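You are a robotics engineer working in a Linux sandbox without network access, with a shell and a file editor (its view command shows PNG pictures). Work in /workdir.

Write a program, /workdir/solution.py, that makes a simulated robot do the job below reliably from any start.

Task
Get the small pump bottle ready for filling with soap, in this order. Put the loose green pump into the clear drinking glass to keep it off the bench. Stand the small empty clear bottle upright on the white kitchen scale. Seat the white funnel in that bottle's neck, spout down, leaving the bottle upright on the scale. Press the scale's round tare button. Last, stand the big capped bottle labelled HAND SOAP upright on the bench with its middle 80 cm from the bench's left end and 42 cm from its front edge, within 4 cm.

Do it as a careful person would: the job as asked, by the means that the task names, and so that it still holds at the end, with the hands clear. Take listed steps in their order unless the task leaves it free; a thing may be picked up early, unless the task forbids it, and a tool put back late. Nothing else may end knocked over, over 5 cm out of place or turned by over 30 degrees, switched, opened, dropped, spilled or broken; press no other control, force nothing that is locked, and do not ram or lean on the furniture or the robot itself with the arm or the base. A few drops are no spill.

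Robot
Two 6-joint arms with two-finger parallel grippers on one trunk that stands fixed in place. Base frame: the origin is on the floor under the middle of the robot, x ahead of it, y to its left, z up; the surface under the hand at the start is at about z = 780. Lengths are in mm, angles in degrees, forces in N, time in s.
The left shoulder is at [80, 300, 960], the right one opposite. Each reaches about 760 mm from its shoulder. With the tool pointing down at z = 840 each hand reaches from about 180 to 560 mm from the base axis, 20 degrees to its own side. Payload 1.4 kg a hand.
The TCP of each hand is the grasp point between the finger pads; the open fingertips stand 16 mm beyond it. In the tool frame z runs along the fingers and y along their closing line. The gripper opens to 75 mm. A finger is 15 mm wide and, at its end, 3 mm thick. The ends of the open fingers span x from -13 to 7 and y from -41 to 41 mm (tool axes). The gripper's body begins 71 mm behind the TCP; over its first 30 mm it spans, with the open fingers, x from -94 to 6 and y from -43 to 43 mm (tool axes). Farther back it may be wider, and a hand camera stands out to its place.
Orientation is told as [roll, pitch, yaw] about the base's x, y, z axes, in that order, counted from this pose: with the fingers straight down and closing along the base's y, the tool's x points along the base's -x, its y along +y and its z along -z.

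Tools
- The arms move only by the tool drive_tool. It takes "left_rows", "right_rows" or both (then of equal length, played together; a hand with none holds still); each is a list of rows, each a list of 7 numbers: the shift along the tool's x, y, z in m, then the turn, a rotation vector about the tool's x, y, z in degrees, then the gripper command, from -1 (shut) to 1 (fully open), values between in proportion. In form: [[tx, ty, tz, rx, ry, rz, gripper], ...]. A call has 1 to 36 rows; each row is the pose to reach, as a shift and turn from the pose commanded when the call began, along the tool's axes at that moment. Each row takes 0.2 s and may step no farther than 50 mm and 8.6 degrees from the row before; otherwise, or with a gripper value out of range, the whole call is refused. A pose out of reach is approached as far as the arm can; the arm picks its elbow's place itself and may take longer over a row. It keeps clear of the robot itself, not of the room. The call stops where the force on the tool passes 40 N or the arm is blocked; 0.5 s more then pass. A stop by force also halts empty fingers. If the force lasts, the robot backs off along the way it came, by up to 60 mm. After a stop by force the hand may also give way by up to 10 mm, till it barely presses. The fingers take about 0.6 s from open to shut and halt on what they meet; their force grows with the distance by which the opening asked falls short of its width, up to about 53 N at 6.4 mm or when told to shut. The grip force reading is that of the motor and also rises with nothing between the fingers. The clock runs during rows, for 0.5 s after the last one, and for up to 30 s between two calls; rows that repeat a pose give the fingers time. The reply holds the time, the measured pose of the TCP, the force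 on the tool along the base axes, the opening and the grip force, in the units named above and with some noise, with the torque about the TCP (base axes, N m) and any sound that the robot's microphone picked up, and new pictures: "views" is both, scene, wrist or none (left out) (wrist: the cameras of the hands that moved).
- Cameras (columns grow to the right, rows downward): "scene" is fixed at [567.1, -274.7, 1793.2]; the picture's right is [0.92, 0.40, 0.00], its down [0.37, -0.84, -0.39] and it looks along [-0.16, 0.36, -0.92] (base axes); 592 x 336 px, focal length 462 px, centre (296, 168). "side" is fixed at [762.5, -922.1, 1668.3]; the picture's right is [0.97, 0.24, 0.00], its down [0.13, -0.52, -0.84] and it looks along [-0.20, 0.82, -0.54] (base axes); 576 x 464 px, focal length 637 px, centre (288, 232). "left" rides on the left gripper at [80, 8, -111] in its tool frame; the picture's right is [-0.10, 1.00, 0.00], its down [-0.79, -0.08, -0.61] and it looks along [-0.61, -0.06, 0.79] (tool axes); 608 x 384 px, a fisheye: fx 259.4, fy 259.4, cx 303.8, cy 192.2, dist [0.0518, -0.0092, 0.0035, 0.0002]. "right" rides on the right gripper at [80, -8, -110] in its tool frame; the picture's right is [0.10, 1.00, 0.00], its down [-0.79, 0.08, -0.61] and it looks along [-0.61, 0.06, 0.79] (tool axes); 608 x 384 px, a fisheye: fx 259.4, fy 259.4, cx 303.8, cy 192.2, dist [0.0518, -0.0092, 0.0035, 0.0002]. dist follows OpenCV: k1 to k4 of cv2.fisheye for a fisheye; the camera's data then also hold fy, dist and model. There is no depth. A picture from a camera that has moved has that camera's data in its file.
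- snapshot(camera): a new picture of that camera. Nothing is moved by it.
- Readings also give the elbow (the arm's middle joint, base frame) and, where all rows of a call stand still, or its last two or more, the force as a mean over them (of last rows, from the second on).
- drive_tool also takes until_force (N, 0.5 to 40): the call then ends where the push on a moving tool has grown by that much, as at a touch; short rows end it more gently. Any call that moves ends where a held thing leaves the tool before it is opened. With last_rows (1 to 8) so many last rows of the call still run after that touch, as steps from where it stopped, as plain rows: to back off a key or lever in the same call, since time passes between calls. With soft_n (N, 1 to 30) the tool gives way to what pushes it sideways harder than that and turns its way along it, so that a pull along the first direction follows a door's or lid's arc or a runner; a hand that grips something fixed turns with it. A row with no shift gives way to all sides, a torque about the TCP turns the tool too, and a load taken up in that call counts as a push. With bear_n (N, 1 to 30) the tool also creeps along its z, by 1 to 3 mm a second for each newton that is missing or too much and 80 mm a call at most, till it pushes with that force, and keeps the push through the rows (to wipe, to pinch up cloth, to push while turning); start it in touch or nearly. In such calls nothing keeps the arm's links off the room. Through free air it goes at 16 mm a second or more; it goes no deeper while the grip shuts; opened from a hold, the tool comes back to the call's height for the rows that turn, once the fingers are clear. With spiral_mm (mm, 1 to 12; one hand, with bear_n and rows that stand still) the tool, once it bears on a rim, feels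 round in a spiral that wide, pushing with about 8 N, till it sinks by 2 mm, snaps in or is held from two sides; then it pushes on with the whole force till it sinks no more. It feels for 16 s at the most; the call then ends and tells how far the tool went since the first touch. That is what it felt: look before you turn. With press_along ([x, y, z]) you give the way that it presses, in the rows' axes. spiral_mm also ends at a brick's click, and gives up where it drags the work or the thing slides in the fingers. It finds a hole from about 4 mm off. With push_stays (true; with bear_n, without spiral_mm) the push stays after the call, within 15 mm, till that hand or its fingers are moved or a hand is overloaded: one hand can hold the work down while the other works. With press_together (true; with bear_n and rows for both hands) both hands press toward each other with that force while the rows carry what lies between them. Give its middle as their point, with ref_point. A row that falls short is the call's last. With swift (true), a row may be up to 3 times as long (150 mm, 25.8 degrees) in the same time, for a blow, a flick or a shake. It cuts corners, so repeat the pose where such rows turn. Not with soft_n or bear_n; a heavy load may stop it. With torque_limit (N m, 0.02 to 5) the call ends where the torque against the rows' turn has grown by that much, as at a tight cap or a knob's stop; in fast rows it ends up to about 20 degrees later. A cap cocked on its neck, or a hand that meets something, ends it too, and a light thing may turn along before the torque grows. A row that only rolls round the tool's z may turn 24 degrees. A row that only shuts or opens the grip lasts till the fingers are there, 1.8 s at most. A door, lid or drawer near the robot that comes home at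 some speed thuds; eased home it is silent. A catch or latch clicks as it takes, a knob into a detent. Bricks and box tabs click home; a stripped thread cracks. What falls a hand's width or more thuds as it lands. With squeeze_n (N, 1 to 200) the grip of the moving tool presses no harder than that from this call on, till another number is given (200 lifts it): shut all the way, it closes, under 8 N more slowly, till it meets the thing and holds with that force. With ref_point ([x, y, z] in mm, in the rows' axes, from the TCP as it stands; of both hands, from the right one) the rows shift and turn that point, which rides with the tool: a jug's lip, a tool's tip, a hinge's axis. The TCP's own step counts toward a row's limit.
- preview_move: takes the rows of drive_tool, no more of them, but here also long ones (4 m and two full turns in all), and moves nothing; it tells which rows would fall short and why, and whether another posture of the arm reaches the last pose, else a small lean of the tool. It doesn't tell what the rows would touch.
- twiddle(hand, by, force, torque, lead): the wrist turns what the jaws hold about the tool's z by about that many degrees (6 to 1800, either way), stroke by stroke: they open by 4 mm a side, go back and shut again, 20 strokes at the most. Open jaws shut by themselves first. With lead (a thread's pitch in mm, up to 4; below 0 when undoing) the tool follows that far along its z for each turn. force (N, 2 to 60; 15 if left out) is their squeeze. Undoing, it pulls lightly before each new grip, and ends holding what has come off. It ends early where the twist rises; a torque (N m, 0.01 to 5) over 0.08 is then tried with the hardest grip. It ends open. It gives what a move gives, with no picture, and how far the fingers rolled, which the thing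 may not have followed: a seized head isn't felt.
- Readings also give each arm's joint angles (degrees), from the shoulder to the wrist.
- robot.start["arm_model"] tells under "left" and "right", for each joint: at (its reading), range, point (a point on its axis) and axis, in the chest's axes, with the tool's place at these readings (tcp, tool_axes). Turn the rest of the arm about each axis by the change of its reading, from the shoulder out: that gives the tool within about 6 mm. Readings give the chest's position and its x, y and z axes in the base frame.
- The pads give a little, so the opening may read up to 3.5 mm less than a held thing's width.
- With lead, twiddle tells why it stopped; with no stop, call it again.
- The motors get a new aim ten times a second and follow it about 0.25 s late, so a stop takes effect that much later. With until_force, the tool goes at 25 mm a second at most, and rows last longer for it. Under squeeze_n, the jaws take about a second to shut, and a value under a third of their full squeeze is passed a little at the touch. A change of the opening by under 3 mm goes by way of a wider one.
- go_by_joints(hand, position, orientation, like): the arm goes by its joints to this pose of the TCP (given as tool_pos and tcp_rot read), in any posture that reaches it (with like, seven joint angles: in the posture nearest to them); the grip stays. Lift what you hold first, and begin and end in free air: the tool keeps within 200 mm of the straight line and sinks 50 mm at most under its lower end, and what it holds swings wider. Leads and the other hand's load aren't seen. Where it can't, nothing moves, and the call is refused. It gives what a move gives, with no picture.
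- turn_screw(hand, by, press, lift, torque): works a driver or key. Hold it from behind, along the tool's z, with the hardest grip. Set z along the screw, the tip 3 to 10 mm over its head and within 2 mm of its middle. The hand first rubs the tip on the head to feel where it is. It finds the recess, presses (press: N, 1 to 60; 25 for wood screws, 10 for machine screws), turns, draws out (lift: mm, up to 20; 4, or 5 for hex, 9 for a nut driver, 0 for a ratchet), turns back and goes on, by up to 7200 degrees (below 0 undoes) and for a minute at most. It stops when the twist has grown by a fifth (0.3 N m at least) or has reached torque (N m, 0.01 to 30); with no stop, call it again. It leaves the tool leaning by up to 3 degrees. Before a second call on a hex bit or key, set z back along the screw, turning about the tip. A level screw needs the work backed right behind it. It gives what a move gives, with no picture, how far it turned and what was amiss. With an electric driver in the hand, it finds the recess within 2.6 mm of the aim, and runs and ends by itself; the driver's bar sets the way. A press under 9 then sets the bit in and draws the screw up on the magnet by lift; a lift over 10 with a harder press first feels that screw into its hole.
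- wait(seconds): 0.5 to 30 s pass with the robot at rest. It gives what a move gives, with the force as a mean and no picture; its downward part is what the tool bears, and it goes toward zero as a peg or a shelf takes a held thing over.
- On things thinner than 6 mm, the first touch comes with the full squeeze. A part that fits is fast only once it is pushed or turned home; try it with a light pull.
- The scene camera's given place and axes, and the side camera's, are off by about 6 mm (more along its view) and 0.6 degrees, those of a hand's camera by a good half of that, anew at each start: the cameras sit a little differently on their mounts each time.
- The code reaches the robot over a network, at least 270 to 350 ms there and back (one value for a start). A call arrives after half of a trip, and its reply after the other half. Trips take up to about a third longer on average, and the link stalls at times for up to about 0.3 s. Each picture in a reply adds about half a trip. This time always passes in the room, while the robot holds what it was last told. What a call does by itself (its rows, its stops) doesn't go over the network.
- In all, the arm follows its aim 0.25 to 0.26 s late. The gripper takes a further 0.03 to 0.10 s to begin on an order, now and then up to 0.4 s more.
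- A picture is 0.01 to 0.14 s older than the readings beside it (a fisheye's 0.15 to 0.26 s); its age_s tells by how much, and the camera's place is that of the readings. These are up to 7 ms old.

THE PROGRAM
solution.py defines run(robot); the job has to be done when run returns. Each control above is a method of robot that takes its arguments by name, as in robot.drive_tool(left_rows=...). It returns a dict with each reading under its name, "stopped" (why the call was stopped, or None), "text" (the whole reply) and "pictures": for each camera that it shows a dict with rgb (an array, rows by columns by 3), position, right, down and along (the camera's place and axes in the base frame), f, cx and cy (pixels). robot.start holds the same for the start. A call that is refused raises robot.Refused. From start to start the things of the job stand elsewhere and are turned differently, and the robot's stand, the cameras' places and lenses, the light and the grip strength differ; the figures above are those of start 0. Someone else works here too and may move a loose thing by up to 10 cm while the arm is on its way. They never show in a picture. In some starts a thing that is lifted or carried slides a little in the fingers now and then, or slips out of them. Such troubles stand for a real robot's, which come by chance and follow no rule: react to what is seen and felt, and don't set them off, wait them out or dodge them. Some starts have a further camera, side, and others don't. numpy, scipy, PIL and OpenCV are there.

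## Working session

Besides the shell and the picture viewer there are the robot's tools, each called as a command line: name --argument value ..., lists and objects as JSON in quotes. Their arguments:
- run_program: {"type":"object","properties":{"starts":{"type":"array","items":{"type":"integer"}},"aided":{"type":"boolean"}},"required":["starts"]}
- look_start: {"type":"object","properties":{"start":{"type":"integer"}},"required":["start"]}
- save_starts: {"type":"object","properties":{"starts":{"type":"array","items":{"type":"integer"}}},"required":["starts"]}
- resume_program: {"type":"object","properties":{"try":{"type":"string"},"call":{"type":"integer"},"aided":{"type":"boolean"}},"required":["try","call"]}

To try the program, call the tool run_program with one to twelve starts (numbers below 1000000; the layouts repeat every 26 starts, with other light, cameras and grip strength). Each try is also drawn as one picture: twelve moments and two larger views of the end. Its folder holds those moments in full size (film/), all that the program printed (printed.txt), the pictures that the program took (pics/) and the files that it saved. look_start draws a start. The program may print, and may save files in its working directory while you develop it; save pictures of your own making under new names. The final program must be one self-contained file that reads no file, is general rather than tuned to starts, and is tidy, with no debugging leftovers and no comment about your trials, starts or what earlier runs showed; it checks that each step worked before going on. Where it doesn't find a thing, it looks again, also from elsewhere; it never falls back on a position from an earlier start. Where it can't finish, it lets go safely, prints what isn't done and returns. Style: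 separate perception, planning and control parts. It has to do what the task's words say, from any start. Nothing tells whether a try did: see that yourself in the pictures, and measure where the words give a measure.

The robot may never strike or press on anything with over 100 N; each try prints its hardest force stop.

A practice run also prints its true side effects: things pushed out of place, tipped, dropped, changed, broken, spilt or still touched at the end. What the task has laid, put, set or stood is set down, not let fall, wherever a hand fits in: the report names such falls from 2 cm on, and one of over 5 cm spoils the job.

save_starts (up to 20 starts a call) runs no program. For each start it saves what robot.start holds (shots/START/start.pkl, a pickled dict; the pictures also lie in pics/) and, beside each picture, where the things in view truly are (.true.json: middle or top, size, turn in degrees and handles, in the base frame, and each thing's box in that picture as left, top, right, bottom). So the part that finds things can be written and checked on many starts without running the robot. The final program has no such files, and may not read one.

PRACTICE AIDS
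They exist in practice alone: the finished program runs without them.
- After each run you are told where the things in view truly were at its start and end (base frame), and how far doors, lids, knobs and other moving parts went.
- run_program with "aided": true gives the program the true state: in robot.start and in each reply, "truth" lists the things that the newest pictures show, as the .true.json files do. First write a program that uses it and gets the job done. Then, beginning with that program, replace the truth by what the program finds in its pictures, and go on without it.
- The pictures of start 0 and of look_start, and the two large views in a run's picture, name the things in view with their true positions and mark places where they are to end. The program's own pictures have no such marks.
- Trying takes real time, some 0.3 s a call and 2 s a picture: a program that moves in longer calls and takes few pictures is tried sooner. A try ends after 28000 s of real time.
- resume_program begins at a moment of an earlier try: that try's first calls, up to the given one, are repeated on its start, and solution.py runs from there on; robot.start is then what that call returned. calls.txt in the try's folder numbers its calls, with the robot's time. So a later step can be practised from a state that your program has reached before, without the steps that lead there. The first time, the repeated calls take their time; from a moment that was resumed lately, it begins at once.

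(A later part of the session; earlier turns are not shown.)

View /workdir/runs/036_start206/film.png

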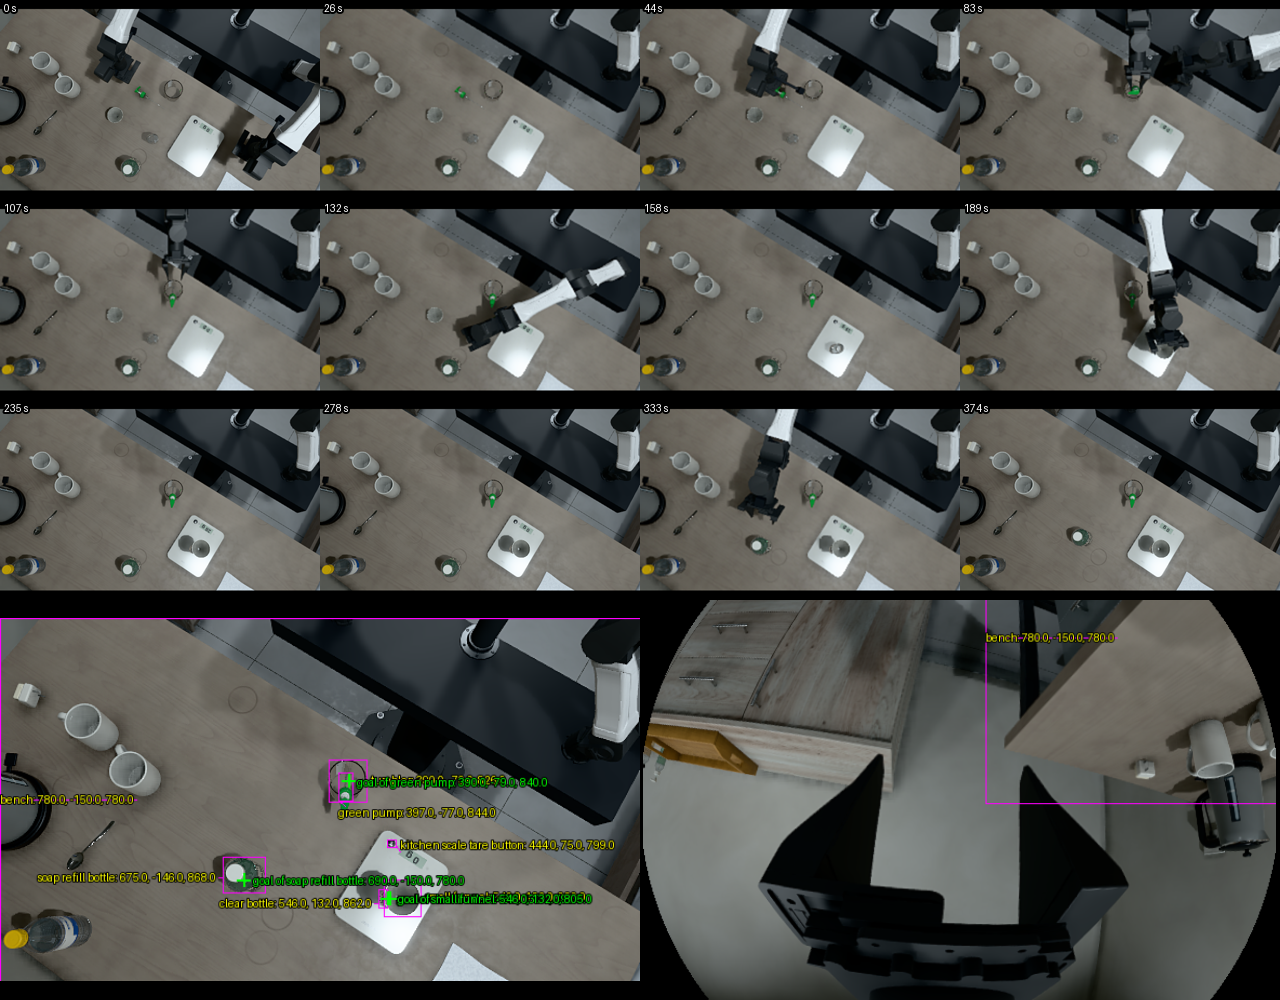

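View /workdir/runs/036_start210/film.png

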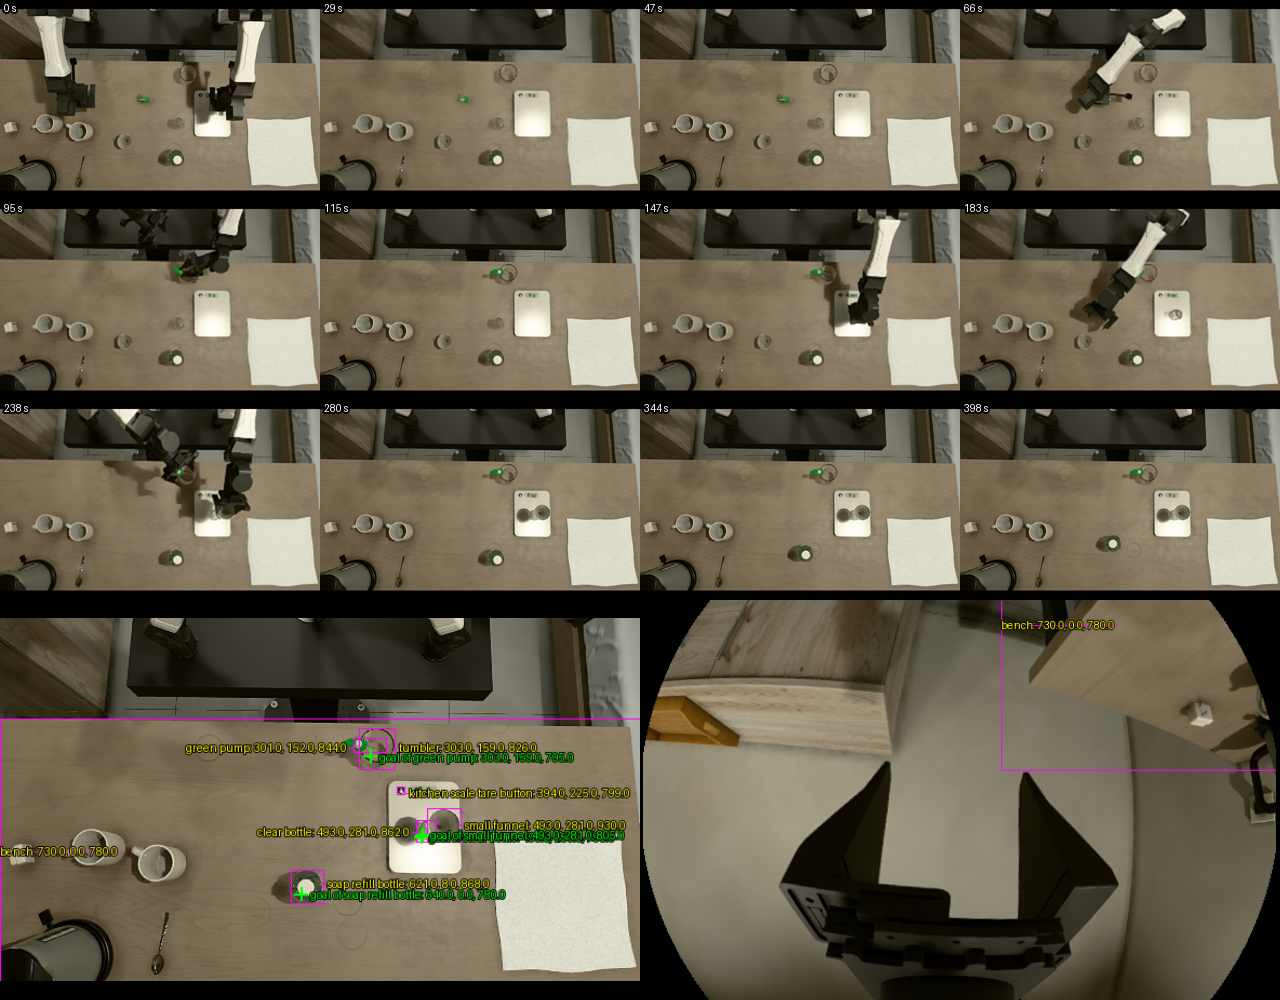

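View /workdir/runs/036_start211/film.png

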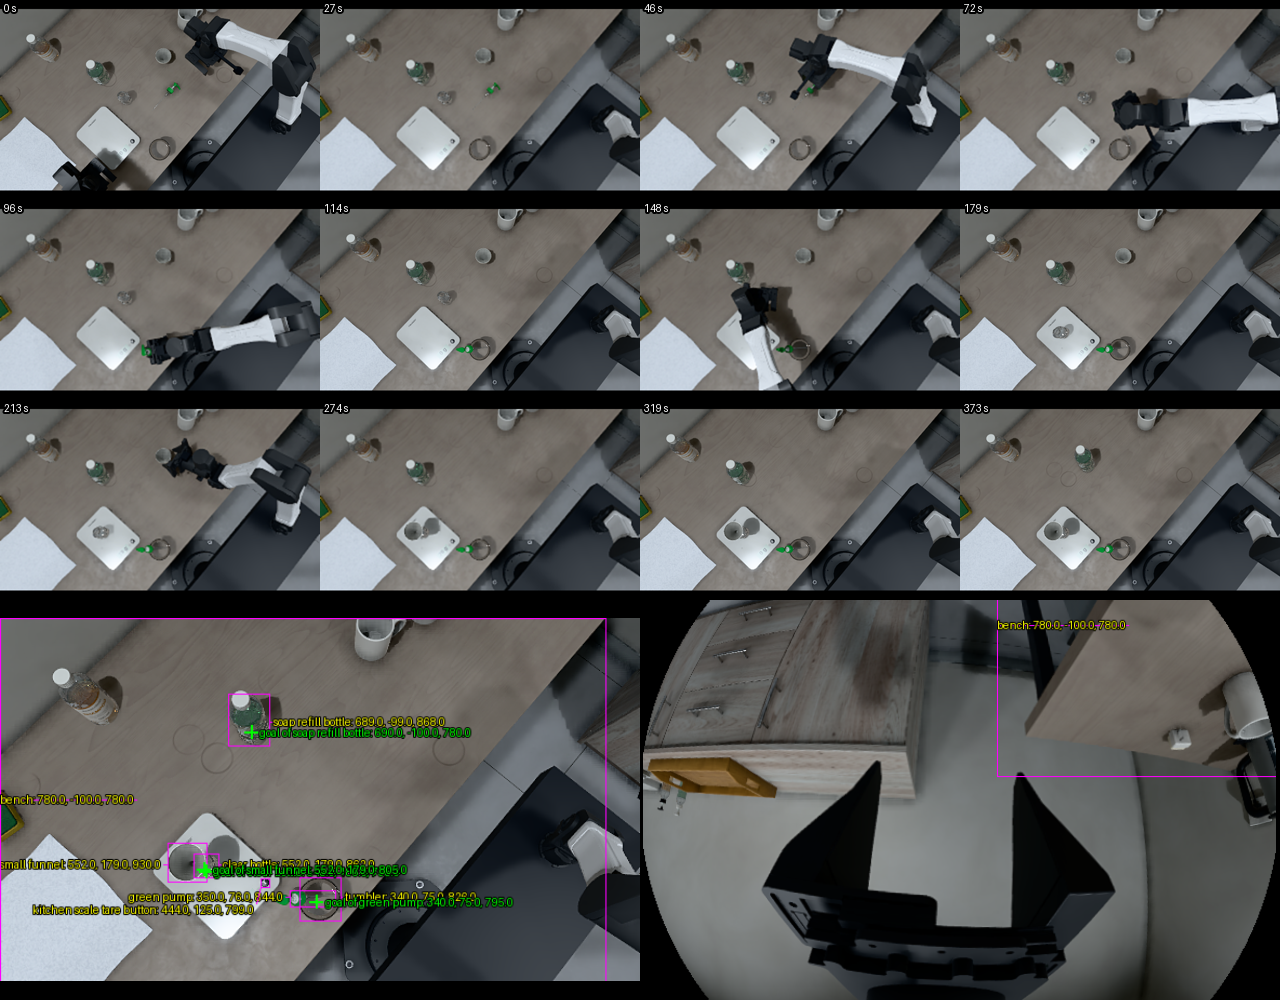

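run_program --starts '[212,213,214,215,216,217,218,219,220,221,222,223]' --aided false

```text
start 212: the program ran to its end; ended at 336 s after 141 calls; force stops 0; side effects: none; picture: runs/037_start212/film.png
truly, at the start (base frame, mm): green pump middle [420.0, -185.0, 794.0], turned 0.0 degrees; tumbler middle [317.0, -100.0, 826.0], turned 98.0 degrees; clear bottle middle [565.0, -63.0, 844.0], turned -125.0 degrees; kitchen scale pan top [498.0, 80.0, 798.0], turned -90.0 degrees; small funnel middle [571.0, -225.0, 816.0], turned 84.0 degrees; kitchen scale tare button middle [394.0, 25.0, 799.0], slid to -0.0 (shut 0.0, open 2.0); soap refill bottle middle [714.0, -79.0, 868.0], turned -130.0 degrees; bench top [730.0, -200.0, 780.0], turned -90.0 degrees; green pump head middle [415.0, -270.0, 792.0], slid to -0.0 (shut 0.0, open 11.0); kitchen scale middle [480.0, 80.0, 789.0], turned -90.0 degrees; face cloth middle [651.0, 399.0, 783.0], its own corners [[488.0, 549.0, 783.0], [501.0, 247.0, 783.0], [805.0, 255.0, 783.0], [791.0, 557.0, 783.0]], 100% lying open; mug middle [570.0, -540.0, 827.0], turned -115.0 degrees; refill bottle cap middle [714.0, -79.0, 950.0], turned -130.0 degrees; mug middle [550.0, -690.0, 827.0], turned -75.0 degrees
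truly, at the end (base frame, mm): green pump middle [324.0, -97.0, 844.0], turned 121.0 degrees; tumbler middle [317.0, -100.0, 826.0], turned 98.0 degrees; clear bottle middle [502.0, 79.0, 862.0], turned -116.0 degrees; kitchen scale pan top [498.0, 80.0, 798.0], turned -90.0 degrees; small funnel middle [501.0, 79.0, 930.0], turned 116.0 degrees; kitchen scale tare button middle [394.0, 25.0, 799.0], slid to -0.0 (shut 0.0, open 2.0); soap refill bottle middle [640.0, -198.0, 868.0], turned -140.0 degrees; bench top [730.0, -200.0, 780.0], turned -90.0 degrees
truly, parts that move: kitchen scale tare button slides from 0 (shut) to 2 (open) mm: -0 at the start, -0 to 2 on the way, -0 at the end; green pump head slides from 0 (shut) to 11 (open) mm: -0 at the start, -0 to -0 on the way, -0 at the end
Trouble: the pump may have moved

start 213: the program ran to its end; ended at 539 s after 220 calls; force stops 0; side effects: none; picture: runs/037_start213/film.png
truly, at the start (base frame, mm): green pump middle [370.0, -135.0, 794.0], turned 0.0 degrees; tumbler middle [278.0, -124.0, 826.0], turned -25.0 degrees; clear bottle middle [486.0, -36.0, 844.0], turned 128.0 degrees; kitchen scale pan top [448.0, 130.0, 798.0], turned -90.0 degrees; small funnel middle [496.0, -133.0, 816.0], turned 36.0 degrees; kitchen scale tare button middle [344.0, 75.0, 799.0], slid to -0.0 (shut 0.0, open 2.0); soap refill bottle middle [667.0, -42.0, 868.0], turned -15.0 degrees; bench top [680.0, -150.0, 780.0], turned -90.0 degrees; green pump head middle [365.0, -220.0, 792.0], slid to -0.0 (shut 0.0, open 11.0); kitchen scale middle [430.0, 130.0, 789.0], turned -90.0 degrees; mug middle [520.0, -490.0, 827.0], turned -115.0 degrees; face cloth middle [601.0,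 449.0, 783.0], its own corners [[438.0, 599.0, 783.0], [451.0, 297.0, 783.0], [755.0, 305.0, 783.0], [741.0, 607.0, 783.0]], 100% lying open; mug middle [500.0, -640.0, 827.0], turned -75.0 degrees; refill bottle cap middle [667.0, -42.0, 950.0], turned -15.0 degrees; teaspoon middle [710.0, -480.0, 787.0], turned -6.0 degrees
truly, at the end (base frame, mm): green pump middle [285.0, -122.0, 844.0], turned 57.0 degrees; tumbler middle [278.0, -124.0, 826.0], turned -25.0 degrees; clear bottle middle [446.0, 133.0, 862.0], turned 156.0 degrees; kitchen scale pan top [448.0, 130.0, 798.0], turned -90.0 degrees; small funnel middle [446.0, 133.0, 930.0], turned -45.0 degrees; kitchen scale tare button middle [344.0, 75.0, 799.0], slid to -0.0 (shut 0.0, open 2.0); soap refill bottle middle [579.0, -142.0, 868.0], turned -23.0 degrees; bench top [680.0, -150.0, 780.0], turned -90.0 degrees
truly, parts that move: kitchen scale tare button slides from 0 (shut) to 2 (open) mm: -0 at the start, -0 to 2 on the way, -0 at the end; green pump head slides from 0 (shut) to 11 (open) mm: -0 at the start, -0 to -0 on the way, -0 at the end
Trouble: the funnel is not where it was
Trouble: the bottle is not where it was

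start 214: the program ran to its end; ended at 317 s after 134 calls; force stops 0; side effects: none; picture: runs/037_start214/film.png
truly, at the start (base frame, mm): green pump middle [470.0, -185.0, 794.0], turned 0.0 degrees; tumbler middle [374.0, -152.0, 826.0], turned 149.0 degrees; clear bottle middle [592.0, -66.0, 844.0], turned 113.0 degrees; kitchen scale pan top [548.0, 80.0, 798.0], turned -90.0 degrees; small funnel middle [653.0, -219.0, 816.0], turned -130.0 degrees; kitchen scale tare button middle [444.0, 25.0, 799.0], slid to -0.0 (shut 0.0, open 2.0); soap refill bottle middle [733.0, -63.0, 868.0], turned -78.0 degrees; bench top [780.0, -200.0, 780.0], turned -90.0 degrees; green pump head middle [465.0, -270.0, 792.0], slid to -0.0 (shut 0.0, open 11.0); kitchen scale middle [530.0, 80.0, 789.0], turned -90.0 degrees; mug middle [620.0, -540.0, 827.0], turned -115.0 degrees; face cloth middle [701.0, 399.0, 783.0], its own corners [[538.0, 549.0, 783.0], [551.0, 247.0, 783.0], [855.0, 255.0, 783.0], [841.0, 557.0, 783.0]], 100% lying open; refill bottle cap middle [733.0, -63.0, 950.0], turned -78.0 degrees; mug middle [600.0, -690.0, 827.0], turned -75.0 degrees
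truly, at the end (base frame, mm): green pump middle [382.0, -152.0, 844.0], turned 45.0 degrees; tumbler middle [374.0, -152.0, 826.0], turned 149.0 degrees; clear bottle middle [551.0, 80.0, 862.0], turned 125.0 degrees; kitchen scale pan top [548.0, 80.0, 798.0], turned -90.0 degrees; small funnel middle [551.0, 80.0, 930.0], turned -100.0 degrees; kitchen scale tare button middle [444.0, 25.0, 799.0], slid to -0.0 (shut 0.0, open 2.0); soap refill bottle middle [695.0, -199.0, 868.0], turned -92.0 degrees; bench top [780.0, -200.0, 780.0], turned -90.0 degrees
truly, parts that move: kitchen scale tare button slides from 0 (shut) to 2 (open) mm: -0 at the start, -0 to 2 on the way, -0 at the end; green pump head slides from 0 (shut) to 11 (open) mm: -0 at the start, -0 to -0 on the way, -0 at the end

start 215: the program ran to its end; ended at 318 s after 142 calls; force stops 0; side effects: none; picture: runs/037_start215/film.png
truly, at the start (base frame, mm): green pump middle [470.0, -135.0, 794.0], turned 0.0 degrees; tumbler middle [378.0, -98.0, 826.0], turned 38.0 degrees; clear bottle middle [589.0, -25.0, 844.0], turned -169.0 degrees; kitchen scale pan top [548.0, 130.0, 798.0], turned -90.0 degrees; small funnel middle [662.0, -267.0, 816.0], turned 143.0 degrees; kitchen scale tare button middle [444.0, 75.0, 799.0], slid to -0.0 (shut 0.0, open 2.0); soap refill bottle middle [762.0, -11.0, 868.0], turned 110.0 degrees; bench top [780.0, -150.0, 780.0], turned -90.0 degrees; green pump head middle [465.0, -220.0, 792.0], slid to -0.0 (shut 0.0, open 11.0); kitchen scale middle [530.0, 130.0, 789.0], turned -90.0 degrees; mug middle [620.0, -490.0, 827.0], turned -115.0 degrees; face cloth middle [701.0, 449.0, 783.0], its own corners [[538.0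, 599.0, 783.0], [551.0, 297.0, 783.0], [855.0, 305.0, 783.0], [841.0, 607.0, 783.0]], 100% lying open; mug middle [600.0, -640.0, 827.0], turned -75.0 degrees
truly, at the end (base frame, mm): green pump middle [386.0, -98.0, 844.0], turned 63.0 degrees; tumbler middle [378.0, -98.0, 826.0], turned 38.0 degrees; clear bottle middle [549.0, 131.0, 862.0], turned -157.0 degrees; kitchen scale pan top [548.0, 130.0, 798.0], turned -90.0 degrees; small funnel middle [549.0, 131.0, 930.0], turned 179.0 degrees; kitchen scale tare button middle [444.0, 75.0, 799.0], slid to -0.0 (shut 0.0, open 2.0); soap refill bottle middle [693.0, -148.0, 868.0], turned 103.0 degrees; bench top [780.0, -150.0, 780.0], turned -90.0 degrees
truly, parts that move: kitchen scale tare button slides from 0 (shut) to 2 (open) mm: -0 at the start, -0 to 2 on the way, -0 at the end; green pump head slides from 0 (shut) to 11 (open) mm: -0 at the start, -0 to -0 on the way, -0 at the end

start 216: the program ran to its end; ended at 336 s after 144 calls; force stops 0; side effects: none; picture: runs/037_start216/film.png
truly, at the start (base frame, mm): green pump middle [520.0, -135.0, 794.0], turned 0.0 degrees; tumbler middle [400.0, -87.0, 826.0], turned 53.0 degrees; clear bottle middle [659.0, -27.0, 844.0], turned 68.0 degrees; kitchen scale pan top [598.0, 130.0, 798.0], turned -90.0 degrees; small funnel middle [717.0, -238.0, 816.0], turned 54.0 degrees; kitchen scale tare button middle [494.0, 75.0, 799.0], slid to -0.0 (shut 0.0, open 2.0); soap refill bottle middle [788.0, -32.0, 868.0], turned 6.0 degrees; bench top [830.0, -150.0, 780.0], turned -90.0 degrees; green pump head middle [515.0, -220.0, 792.0], slid to -0.0 (shut 0.0, open 11.0); kitchen scale middle [580.0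, 130.0, 789.0], turned -90.0 degrees; mug middle [670.0, -490.0, 827.0], turned -115.0 degrees; face cloth middle [751.0, 449.0, 783.0], its own corners [[588.0, 599.0, 783.0], [601.0, 297.0, 783.0], [905.0, 305.0, 783.0], [891.0, 607.0, 783.0]], 100% lying open; mug middle [650.0, -640.0, 827.0], turned -75.0 degrees
truly, at the end (base frame, mm): green pump middle [408.0, -87.0, 844.0], turned 102.0 degrees; tumbler middle [400.0, -87.0, 826.0], turned 53.0 degrees; clear bottle middle [597.0, 133.0, 862.0], turned 49.0 degrees; kitchen scale pan top [598.0, 130.0, 798.0], turned -90.0 degrees; small funnel middle [598.0, 133.0, 930.0], turned 89.0 degrees; kitchen scale tare button middle [494.0, 75.0, 799.0], slid to -0.0 (shut 0.0, open 2.0); soap refill bottle middle [745.0, -150.0, 868.0], turned -1.0 degrees; bench top [830.0, -150.0, 780.0], turned -90.0 degrees
truly, parts that move: kitchen scale tare button slides from 0 (shut) to 2 (open) mm: -0 at the start, -0 to 2 on the way, -0 at the end; green pump head slides from 0 (shut) to 11 (open) mm: -0 at the start, -0 to -0 on the way, -0 at the end

start 217: the program ran to its end; ended at 366 s after 160 calls; force stops 0; side effects: none; picture: runs/037_start217/film.png
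truly, at the start (base frame, mm): green pump middle [420.0, -185.0, 794.0], turned 0.0 degrees; tumbler middle [318.0, -143.0, 826.0], turned 124.0 degrees; clear bottle middle [547.0, -65.0, 844.0], turned 134.0 degrees; kitchen scale pan top [498.0, 80.0, 798.0], turned -90.0 degrees; small funnel middle [657.0, -269.0, 816.0], turned 78.0 degrees; kitchen scale tare button middle [394.0, 25.0, 799.0], slid to -0.0 (shut 0.0, open 2.0); soap refill bottle middle [697.0, -62.0, 868.0], turned 74.0 degrees; bench top [730.0, -200.0, 780.0], turned -90.0 degrees; green pump head middle [415.0, -270.0, 792.0], slid to -0.0 (shut 0.0, open 11.0); kitchen scale middle [480.0, 80.0, 789.0], turned -90.0 degrees; face cloth middle [651.0, 399.0, 783.0], its own corners [[488.0, 549.0, 783.0], [501.0, 247.0, 783.0], [805.0, 255.0, 783.0], [791.0, 557.0, 783.0]], 100% lying open; mug middle [570.0, -540.0, 827.0], turned -115.0 degrees; refill bottle cap middle [697.0, -62.0, 950.0], turned 74.0 degrees; mug middle [550.0, -690.0, 827.0], turned -75.0 degrees
truly, at the end (base frame, mm): green pump middle [318.0, -135.0, 844.0], turned 85.0 degrees; tumbler middle [318.0, -143.0, 826.0], turned 124.0 degrees; clear bottle middle [494.0, 81.0, 862.0], turned 146.0 degrees; kitchen scale pan top [498.0, 80.0, 798.0], turned -90.0 degrees; small funnel middle [493.0, 81.0, 930.0], turned 90.0 degrees; kitchen scale tare button middle [394.0, 25.0, 799.0], slid to -0.0 (shut 0.0, open 2.0); soap refill bottle middle [641.0, -194.0, 868.0], turned 64.0 degrees; bench top [730.0, -200.0, 780.0], turned -90.0 degrees
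truly, parts that move: kitchen scale tare button slides from 0 (shut) to 2 (open) mm: -0 at the start, -0 to 2 on the way, -0 at the end; green pump head slides from 0 (shut) to 11 (open) mm: -0 at the start, -0 to -0 on the way, -0 at the end
Trouble: the funnel is not where it was

start 218: the program ran to its end; ended at 308 s after 136 calls; force stops 0; side effects: none; picture: runs/037_start218/film.png
truly, at the start (base frame, mm): green pump middle [272.0, -393.0, 794.0], turned -45.0 degrees; tumbler middle [240.0, -214.0, 826.0], turned -102.0 degrees; clear bottle middle [453.0, -417.0, 844.0], turned -109.0 degrees; kitchen scale pan top [515.0, -260.0, 798.0], turned -135.0 degrees; small funnel middle [272.0, -540.0, 816.0], turned 121.0 degrees; kitchen scale tare button middle [402.0, -226.0, 799.0], slid to -0.0 (shut 0.0, open 2.0); soap refill bottle middle [536.0, -520.0, 868.0], turned -37.0 degrees; bench top [481.0, -622.0, 780.0], turned -135.0 degrees; kitchen scale middle [502.0, -247.0, 789.0], turned -135.0 degrees; green pump head middle [209.0, -449.0, 792.0], slid to -0.0 (shut 0.0, open 11.0); refill bottle cap middle [536.0, -520.0, 950.0], turned -37.0 degrees
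truly, at the end (base frame, mm): green pump middle [237.0, -208.0, 844.0], turned 108.0 degrees; tumbler middle [240.0, -214.0, 826.0], turned -102.0 degrees; clear bottle middle [517.0, -259.0, 862.0], turned -87.0 degrees; kitchen scale pan top [515.0, -260.0, 798.0], turned -135.0 degrees; small funnel middle [517.0, -259.0, 930.0], turned -155.0 degrees; kitchen scale tare button middle [402.0, -226.0, 799.0], slid to -0.0 (shut 0.0, open 2.0); soap refill bottle middle [420.0, -562.0, 868.0], turned -47.0 degrees; bench top [481.0, -622.0, 780.0], turned -135.0 degrees; mug middle [127.0, -750.0, 827.0], turned -160.0 degrees; refill bottle cap middle [420.0, -562.0, 950.0], turned -47.0 degrees; mug middle [7.0, -841.0, 827.0], turned -120.0 degrees; green pump head middle [231.0, -152.0, 908.0], slid to -0.0 (shut 0.0, open 11.0)
truly, parts that move: kitchen scale tare button slides from 0 (shut) to 2 (open) mm: -0 at the start, -0 to 2 on the way, -0 at the end; green pump head slides from 0 (shut) to 11 (open) mm: -0 at the start, -0 to -0 on the way, -0 at the end

start 219: the program ran to its end; ended at 308 s after 136 calls; force stops 0; side effects: none; picture: runs/037_start219/film.png
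truly, at the start (base frame, mm): green pump middle [470.0, -185.0, 794.0], turned 0.0 degrees; tumbler middle [375.0, -105.0, 826.0], turned -120.0 degrees; clear bottle middle [585.0, -88.0, 844.0], turned 82.0 degrees; kitchen scale pan top [548.0, 80.0, 798.0], turned -90.0 degrees; small funnel middle [666.0, -196.0, 816.0], turned -145.0 degrees; kitchen scale tare button middle [444.0, 25.0, 799.0], slid to -0.0 (shut 0.0, open 2.0); soap refill bottle middle [747.0, -89.0, 868.0], turned -30.0 degrees; bench top [780.0, -200.0, 780.0], turned -90.0 degrees; green pump head middle [465.0, -270.0, 792.0], slid to -0.0 (shut 0.0, open 11.0); kitchen scale middle [530.0, 80.0, 789.0], turned -90.0 degrees; mug middle [620.0, -540.0, 827.0], turned -115.0 degrees; face cloth middle [701.0, 399.0, 783.0], its own corners [[538.0, 549.0, 783.0], [551.0, 247.0, 783.0], [855.0, 255.0, 783.0], [841.0, 557.0, 783.0]], 100% lying open; refill bottle cap middle [747.0, -89.0, 950.0], turned -30.0 degrees; mug middle [600.0, -690.0, 827.0], turned -75.0 degrees
truly, at the end (base frame, mm): green pump middle [381.0, -102.0, 844.0], turned 34.0 degrees; tumbler middle [375.0, -105.0, 826.0], turned -120.0 degrees; clear bottle middle [549.0, 81.0, 862.0], turned 65.0 degrees; kitchen scale pan top [548.0, 80.0, 798.0], turned -90.0 degrees; small funnel middle [548.0, 81.0, 930.0], turned -116.0 degrees; kitchen scale tare button middle [444.0, 25.0, 799.0], slid to -0.0 (shut 0.0, open 2.0); soap refill bottle middle [692.0, -191.0, 868.0], turned -38.0 degrees; bench top [780.0, -200.0, 780.0], turned -90.0 degrees
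truly, parts that move: kitchen scale tare button slides from 0 (shut) to 2 (open) mm: -0 at the start, -0 to 2 on the way, -0 at the end; green pump head slides from 0 (shut) to 11 (open) mm: -0 at the start, -0 to -0 on the way, -0 at the end

start 220: the program ran to its end; ended at 326 s after 141 calls; force stops 0; side effects: none; picture: runs/037_start220/film.png
truly, at the start (base frame, mm): green pump middle [520.0, -185.0, 794.0], turned 0.0 degrees; tumbler middle [436.0, -201.0, 826.0], turned 59.0 degrees; clear bottle middle [648.0, -61.0, 844.0], turned -22.0 degrees; kitchen scale pan top [598.0, 80.0, 798.0], turned -90.0 degrees; small funnel middle [654.0, -290.0, 816.0], turned -8.0 degrees; kitchen scale tare button middle [494.0, 25.0, 799.0], slid to -0.0 (shut 0.0, open 2.0); soap refill bottle middle [781.0, -73.0, 868.0], turned -51.0 degrees; bench top [830.0, -200.0, 780.0], turned -90.0 degrees; green pump head middle [515.0, -270.0, 792.0], slid to -0.0 (shut 0.0, open 11.0); kitchen scale middle [580.0, 80.0, 789.0], turned -90.0 degrees; mug middle [670.0, -540.0, 827.0], turned -115.0 degrees; face cloth middle [751.0, 399.0, 783.0], its own corners [[588.0, 549.0, 783.0], [601.0, 247.0, 783.0], [905.0, 255.0, 783.0], [891.0, 557.0, 783.0]], 100% lying open
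truly, at the end (base frame, mm): green pump middle [444.0, -203.0, 843.0], turned 95.0 degrees; tumbler middle [436.0, -201.0, 826.0], turned 59.0 degrees; clear bottle middle [596.0, 78.0, 862.0], turned 10.0 degrees; kitchen scale pan top [598.0, 80.0, 798.0], turned -90.0 degrees; small funnel middle [596.0, 78.0, 930.0], turned 11.0 degrees; kitchen scale tare button middle [494.0, 25.0, 799.0], slid to -0.0 (shut 0.0, open 2.0); soap refill bottle middle [740.0, -191.0, 868.0], turned -44.0 degrees; bench top [830.0, -200.0, 780.0], turned -90.0 degrees
truly, parts that move: kitchen scale tare button slides from 0 (shut) to 2 (open) mm: -0 at the start, -0 to 2 on the way, -0 at the end; green pump head slides from 0 (shut) to 11 (open) mm: -0 at the start, -0 to -0 on the way, -0 at the end
Trouble: the scale may have moved

start 221: the program ran to its end; ended at 337 s after 144 calls; force stops 0; side effects: none; picture: runs/037_start221/film.png
truly, at the start (base frame, mm): green pump middle [470.0, -135.0, 794.0], turned 0.0 degrees; tumbler middle [340.0, -82.0, 826.0], turned -37.0 degrees; clear bottle middle [584.0, -18.0, 844.0], turned 101.0 degrees; kitchen scale pan top [548.0, 130.0, 798.0], turned -90.0 degrees; small funnel middle [671.0, -251.0, 816.0], turned -128.0 degrees; kitchen scale tare button middle [444.0, 75.0, 799.0], slid to -0.0 (shut 0.0, open 2.0); soap refill bottle middle [735.0, -33.0, 868.0], turned 12.0 degrees; bench top [780.0, -150.0, 780.0], turned -90.0 degrees; green pump head middle [465.0, -220.0, 792.0], slid to -0.0 (shut 0.0, open 11.0); kitchen scale middle [530.0, 130.0, 789.0], turned -90.0 degrees; mug middle [620.0, -490.0, 827.0], turned -115.0 degrees; face cloth middle [701.0, 449.0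, 783.0], its own corners [[538.0, 599.0, 783.0], [551.0, 297.0, 783.0], [855.0, 305.0, 783.0], [841.0, 607.0, 783.0]], 100% lying open; mug middle [600.0, -640.0, 827.0], turned -75.0 degrees; refill bottle cap middle [735.0, -33.0, 950.0], turned 12.0 degrees
truly, at the end (base frame, mm): green pump middle [346.0, -78.0, 844.0], turned 40.0 degrees; tumbler middle [340.0, -82.0, 826.0], turned -37.0 degrees; clear bottle middle [550.0, 131.0, 862.0], turned 115.0 degrees; kitchen scale pan top [548.0, 130.0, 798.0], turned -90.0 degrees; small funnel middle [550.0, 131.0, 930.0], turned -88.0 degrees; kitchen scale tare button middle [444.0, 75.0, 799.0], slid to -0.0 (shut 0.0, open 2.0); soap refill bottle middle [690.0, -141.0, 868.0], turned 6.0 degrees; bench top [780.0, -150.0, 780.0], turned -90.0 degrees
truly, parts that move: kitchen scale tare button slides from 0 (shut) to 2 (open) mm: -0 at the start, -0 to 2 on the way, -0 at the end; green pump head slides from 0 (shut) to 11 (open) mm: -0 at the start, -0 to -0 on the way, -0 at the end

start 222: the program ran to its end; ended at 297 s after 135 calls; force stops 0; side effects: none; picture: runs/037_start222/film.png
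truly, at the start (base frame, mm): green pump middle [420.0, 15.0, 794.0], turned 0.0 degrees; tumbler middle [317.0, 140.0, 826.0], turned 3.0 degrees; clear bottle middle [550.0, 139.0, 844.0], turned -157.0 degrees; kitchen scale pan top [498.0, 280.0, 798.0], turned -90.0 degrees; small funnel middle [629.0, -119.0, 816.0], turned -54.0 degrees; kitchen scale tare button middle [394.0, 225.0, 799.0], slid to -0.0 (shut 0.0, open 2.0); soap refill bottle middle [714.0, 131.0, 868.0], turned 170.0 degrees; bench top [730.0, 0.0, 780.0], turned -90.0 degrees; kitchen scale middle [480.0, 280.0, 789.0], turned -90.0 degrees; mug middle [570.0, -340.0, 827.0], turned -115.0 degrees; mug middle [550.0, -490.0, 827.0], turned -75.0 degrees; green pump head middle [415.0, -70.0, 792.0], slid to -0.0 (shut 0.0, open 11.0); refill bottle cap middle [714.0, 131.0, 950.0], turned 170.0 degrees; teaspoon middle [760.0, -330.0, 787.0], turned -6.0 degrees; face cloth middle [651.0, 599.0, 783.0], its own corners [[488.0, 749.0, 783.0], [501.0, 447.0, 783.0], [805.0, 455.0, 783.0], [791.0, 757.0, 783.0]], 100% lying open; night light middle [562.0, -666.0, 800.0], turned 110.0 degrees
truly, at the end (base frame, mm): green pump middle [320.0, 134.0, 844.0], turned -70.0 degrees; tumbler middle [317.0, 140.0, 826.0], turned 3.0 degrees; clear bottle middle [499.0, 279.0, 862.0], turned -141.0 degrees; kitchen scale pan top [498.0, 280.0, 798.0], turned -90.0 degrees; small funnel middle [499.0, 279.0, 930.0], turned -19.0 degrees; kitchen scale tare button middle [394.0, 225.0, 799.0], slid to -0.0 (shut 0.0, open 2.0); soap refill bottle middle [639.0, -3.0, 868.0], turned 156.0 degrees; bench top [730.0, 0.0, 780.0], turned -90.0 degrees
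truly, parts that move: kitchen scale tare button slides from 0 (shut) to 2 (open) mm: -0 at the start, -0 to 2 on the way, -0 at the end; green pump head slides from 0 (shut) to 11 (open) mm: -0 at the start, -0 to -0 on the way, -0 at the end; kettle switch turns from 0 (shut) to 14 (open) degrees: 0 at the start, 0 to 0 on the way, 0 at the end

start 223: the program ran to its end; ended at 318 s after 140 calls; force stops 0; side effects: none; picture: runs/037_start223/film.png
truly, at the start (base frame, mm): green pump middle [420.0, 15.0, 794.0], turned 0.0 degrees; tumbler middle [340.0, 84.0, 826.0], turned -66.0 degrees; clear bottle middle [551.0, 105.0, 844.0], turned -169.0 degrees; kitchen scale pan top [498.0, 280.0, 798.0], turned -90.0 degrees; small funnel middle [662.0, 16.0, 816.0], turned 166.0 degrees; kitchen scale tare button middle [394.0, 225.0, 799.0], slid to -0.0 (shut 0.0, open 2.0); soap refill bottle middle [715.0, 112.0, 868.0], turned -84.0 degrees; bench top [730.0, 0.0, 780.0], turned -90.0 degrees; kitchen scale middle [480.0, 280.0, 789.0], turned -90.0 degrees; mug middle [570.0, -340.0, 827.0], turned -115.0 degrees; mug middle [550.0, -490.0, 827.0], turned -75.0 degrees; green pump head middle [415.0, -70.0, 792.0], slid to -0.0 (shut 0.0, open 11.0); refill bottle cap middle [715.0, 112.0, 950.0], turned -84.0 degrees; teaspoon middle [760.0, -330.0, 787.0], turned -6.0 degrees; face cloth middle [651.0, 599.0, 783.0], its own corners [[488.0, 749.0, 783.0], [501.0, 447.0, 783.0], [805.0, 455.0, 783.0], [791.0, 757.0, 783.0]], 100% lying open; night light middle [562.0, -666.0, 800.0], turned 110.0 degrees
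truly, at the end (base frame, mm): green pump middle [344.0, 90.0, 844.0], turned 80.0 degrees; tumbler middle [340.0, 84.0, 826.0], turned -66.0 degrees; clear bottle middle [499.0, 280.0, 862.0], turned -141.0 degrees; kitchen scale pan top [498.0, 280.0, 798.0], turned -90.0 degrees; small funnel middle [499.0, 280.0, 930.0], turned 173.0 degrees; kitchen scale tare button middle [394.0, 225.0, 799.0], slid to -0.0 (shut 0.0, open 2.0); soap refill bottle middle [641.0, 3.0, 868.0], turned -95.0 degrees; bench top [730.0, 0.0, 780.0], turned -90.0 degrees
truly, parts that move: kitchen scale tare button slides from 0 (shut) to 2 (open) mm: -0 at the start, -0 to 2 on the way, -0 at the end; green pump head slides from 0 (shut) to 11 (open) mm: -0 at the start, -0 to -0 on the way, -0 at the end; kettle switch turns from 0 (shut) to 14 (open) degrees: 0 at the start, 0 to 0 on the way, 0 at the end
```

run_program --starts '[224,225]' --aided false

```text
start 224: the program ran to its end; ended at 373 s after 151 calls; force stops 0; side effects: none; picture: runs/038_start224/film.png
truly, at the start (base frame, mm): green pump middle [520.0, -185.0, 794.0], turned 0.0 degrees; tumbler middle [353.0, -118.0, 826.0], turned 173.0 degrees; clear bottle middle [631.0, -86.0, 844.0], turned 38.0 degrees; kitchen scale pan top [598.0, 80.0, 798.0], turned -90.0 degrees; small funnel middle [598.0, -301.0, 816.0], turned 44.0 degrees; kitchen scale tare button middle [494.0, 25.0, 799.0], slid to -0.0 (shut 0.0, open 2.0); soap refill bottle middle [793.0, -72.0, 868.0], turned -164.0 degrees; bench top [830.0, -200.0, 780.0], turned -90.0 degrees; green pump head middle [515.0, -270.0, 792.0], slid to -0.0 (shut 0.0, open 11.0); kitchen scale middle [580.0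, 80.0, 789.0], turned -90.0 degrees; mug middle [670.0, -540.0, 827.0], turned -115.0 degrees; face cloth middle [751.0, 399.0, 783.0], its own corners [[588.0, 549.0, 783.0], [601.0, 247.0, 783.0], [905.0, 255.0, 783.0], [891.0, 557.0, 783.0]], 100% lying open
truly, at the end (base frame, mm): green pump middle [353.0, -111.0, 844.0], turned 91.0 degrees; tumbler middle [353.0, -118.0, 826.0], turned 173.0 degrees; clear bottle middle [599.0, 81.0, 862.0], turned 35.0 degrees; kitchen scale pan top [598.0, 80.0, 798.0], turned -90.0 degrees; small funnel middle [599.0, 81.0, 930.0], turned 79.0 degrees; kitchen scale tare button middle [494.0, 25.0, 799.0], slid to -0.0 (shut 0.0, open 2.0); soap refill bottle middle [743.0, -203.0, 868.0], turned -173.0 degrees; bench top [830.0, -200.0, 780.0], turned -90.0 degrees
truly, parts that move: kitchen scale tare button slides from 0 (shut) to 2 (open) mm: -0 at the start, -0 to 2 on the way, -0 at the end; green pump head slides from 0 (shut) to 11 (open) mm: -0 at the start, -0 to -0 on the way, -0 at the end

start 225: the program ran to its end; ended at 324 s after 140 calls; force stops 0; side effects: none; picture: runs/038_start225/film.png
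truly, at the start (base frame, mm): green pump middle [470.0, -135.0, 794.0], turned 0.0 degrees; tumbler middle [483.0, -14.0, 826.0], turned 93.0 degrees; clear bottle middle [593.0, -17.0, 844.0], turned 95.0 degrees; kitchen scale pan top [548.0, 130.0, 798.0], turned -90.0 degrees; small funnel middle [602.0, -294.0, 816.0], turned 165.0 degrees; kitchen scale tare button middle [444.0, 75.0, 799.0], slid to -0.0 (shut 0.0, open 2.0); soap refill bottle middle [762.0, -22.0, 868.0], turned 143.0 degrees; bench top [780.0, -150.0, 780.0], turned -90.0 degrees; green pump head middle [465.0, -220.0, 792.0], slid to -0.0 (shut 0.0, open 11.0); kitchen scale middle [530.0, 130.0, 789.0], turned -90.0 degrees; mug middle [620.0, -490.0, 827.0], turned -115.0 degrees; face cloth middle [701.0, 449.0, 783.0], its own corners [[538.0, 599.0, 783.0], [551.0, 297.0, 783.0], [855.0, 305.0, 783.0], [841.0, 607.0, 783.0]], 100% lying open; mug middle [600.0, -640.0, 827.0], turned -75.0 degrees
truly, at the end (base frame, mm): green pump middle [491.0, -14.0, 844.0], turned 62.0 degrees; tumbler middle [483.0, -14.0, 826.0], turned 93.0 degrees; clear bottle middle [549.0, 132.0, 862.0], turned 108.0 degrees; kitchen scale pan top [548.0, 130.0, 798.0], turned -90.0 degrees; small funnel middle [549.0, 132.0, 930.0], turned -158.0 degrees; kitchen scale tare button middle [444.0, 75.0, 799.0], slid to -0.0 (shut 0.0, open 2.0); soap refill bottle middle [692.0, -150.0, 868.0], turned 135.0 degrees; bench top [780.0, -150.0, 780.0], turned -90.0 degrees
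truly, parts that move: kitchen scale tare button slides from 0 (shut) to 2 (open) mm: -0 at the start, -0 to 2 on the way, -0 at the end; green pump head slides from 0 (shut) to 11 (open) mm: -0 at the start, -0 to -0 on the way, -0 at the end
```

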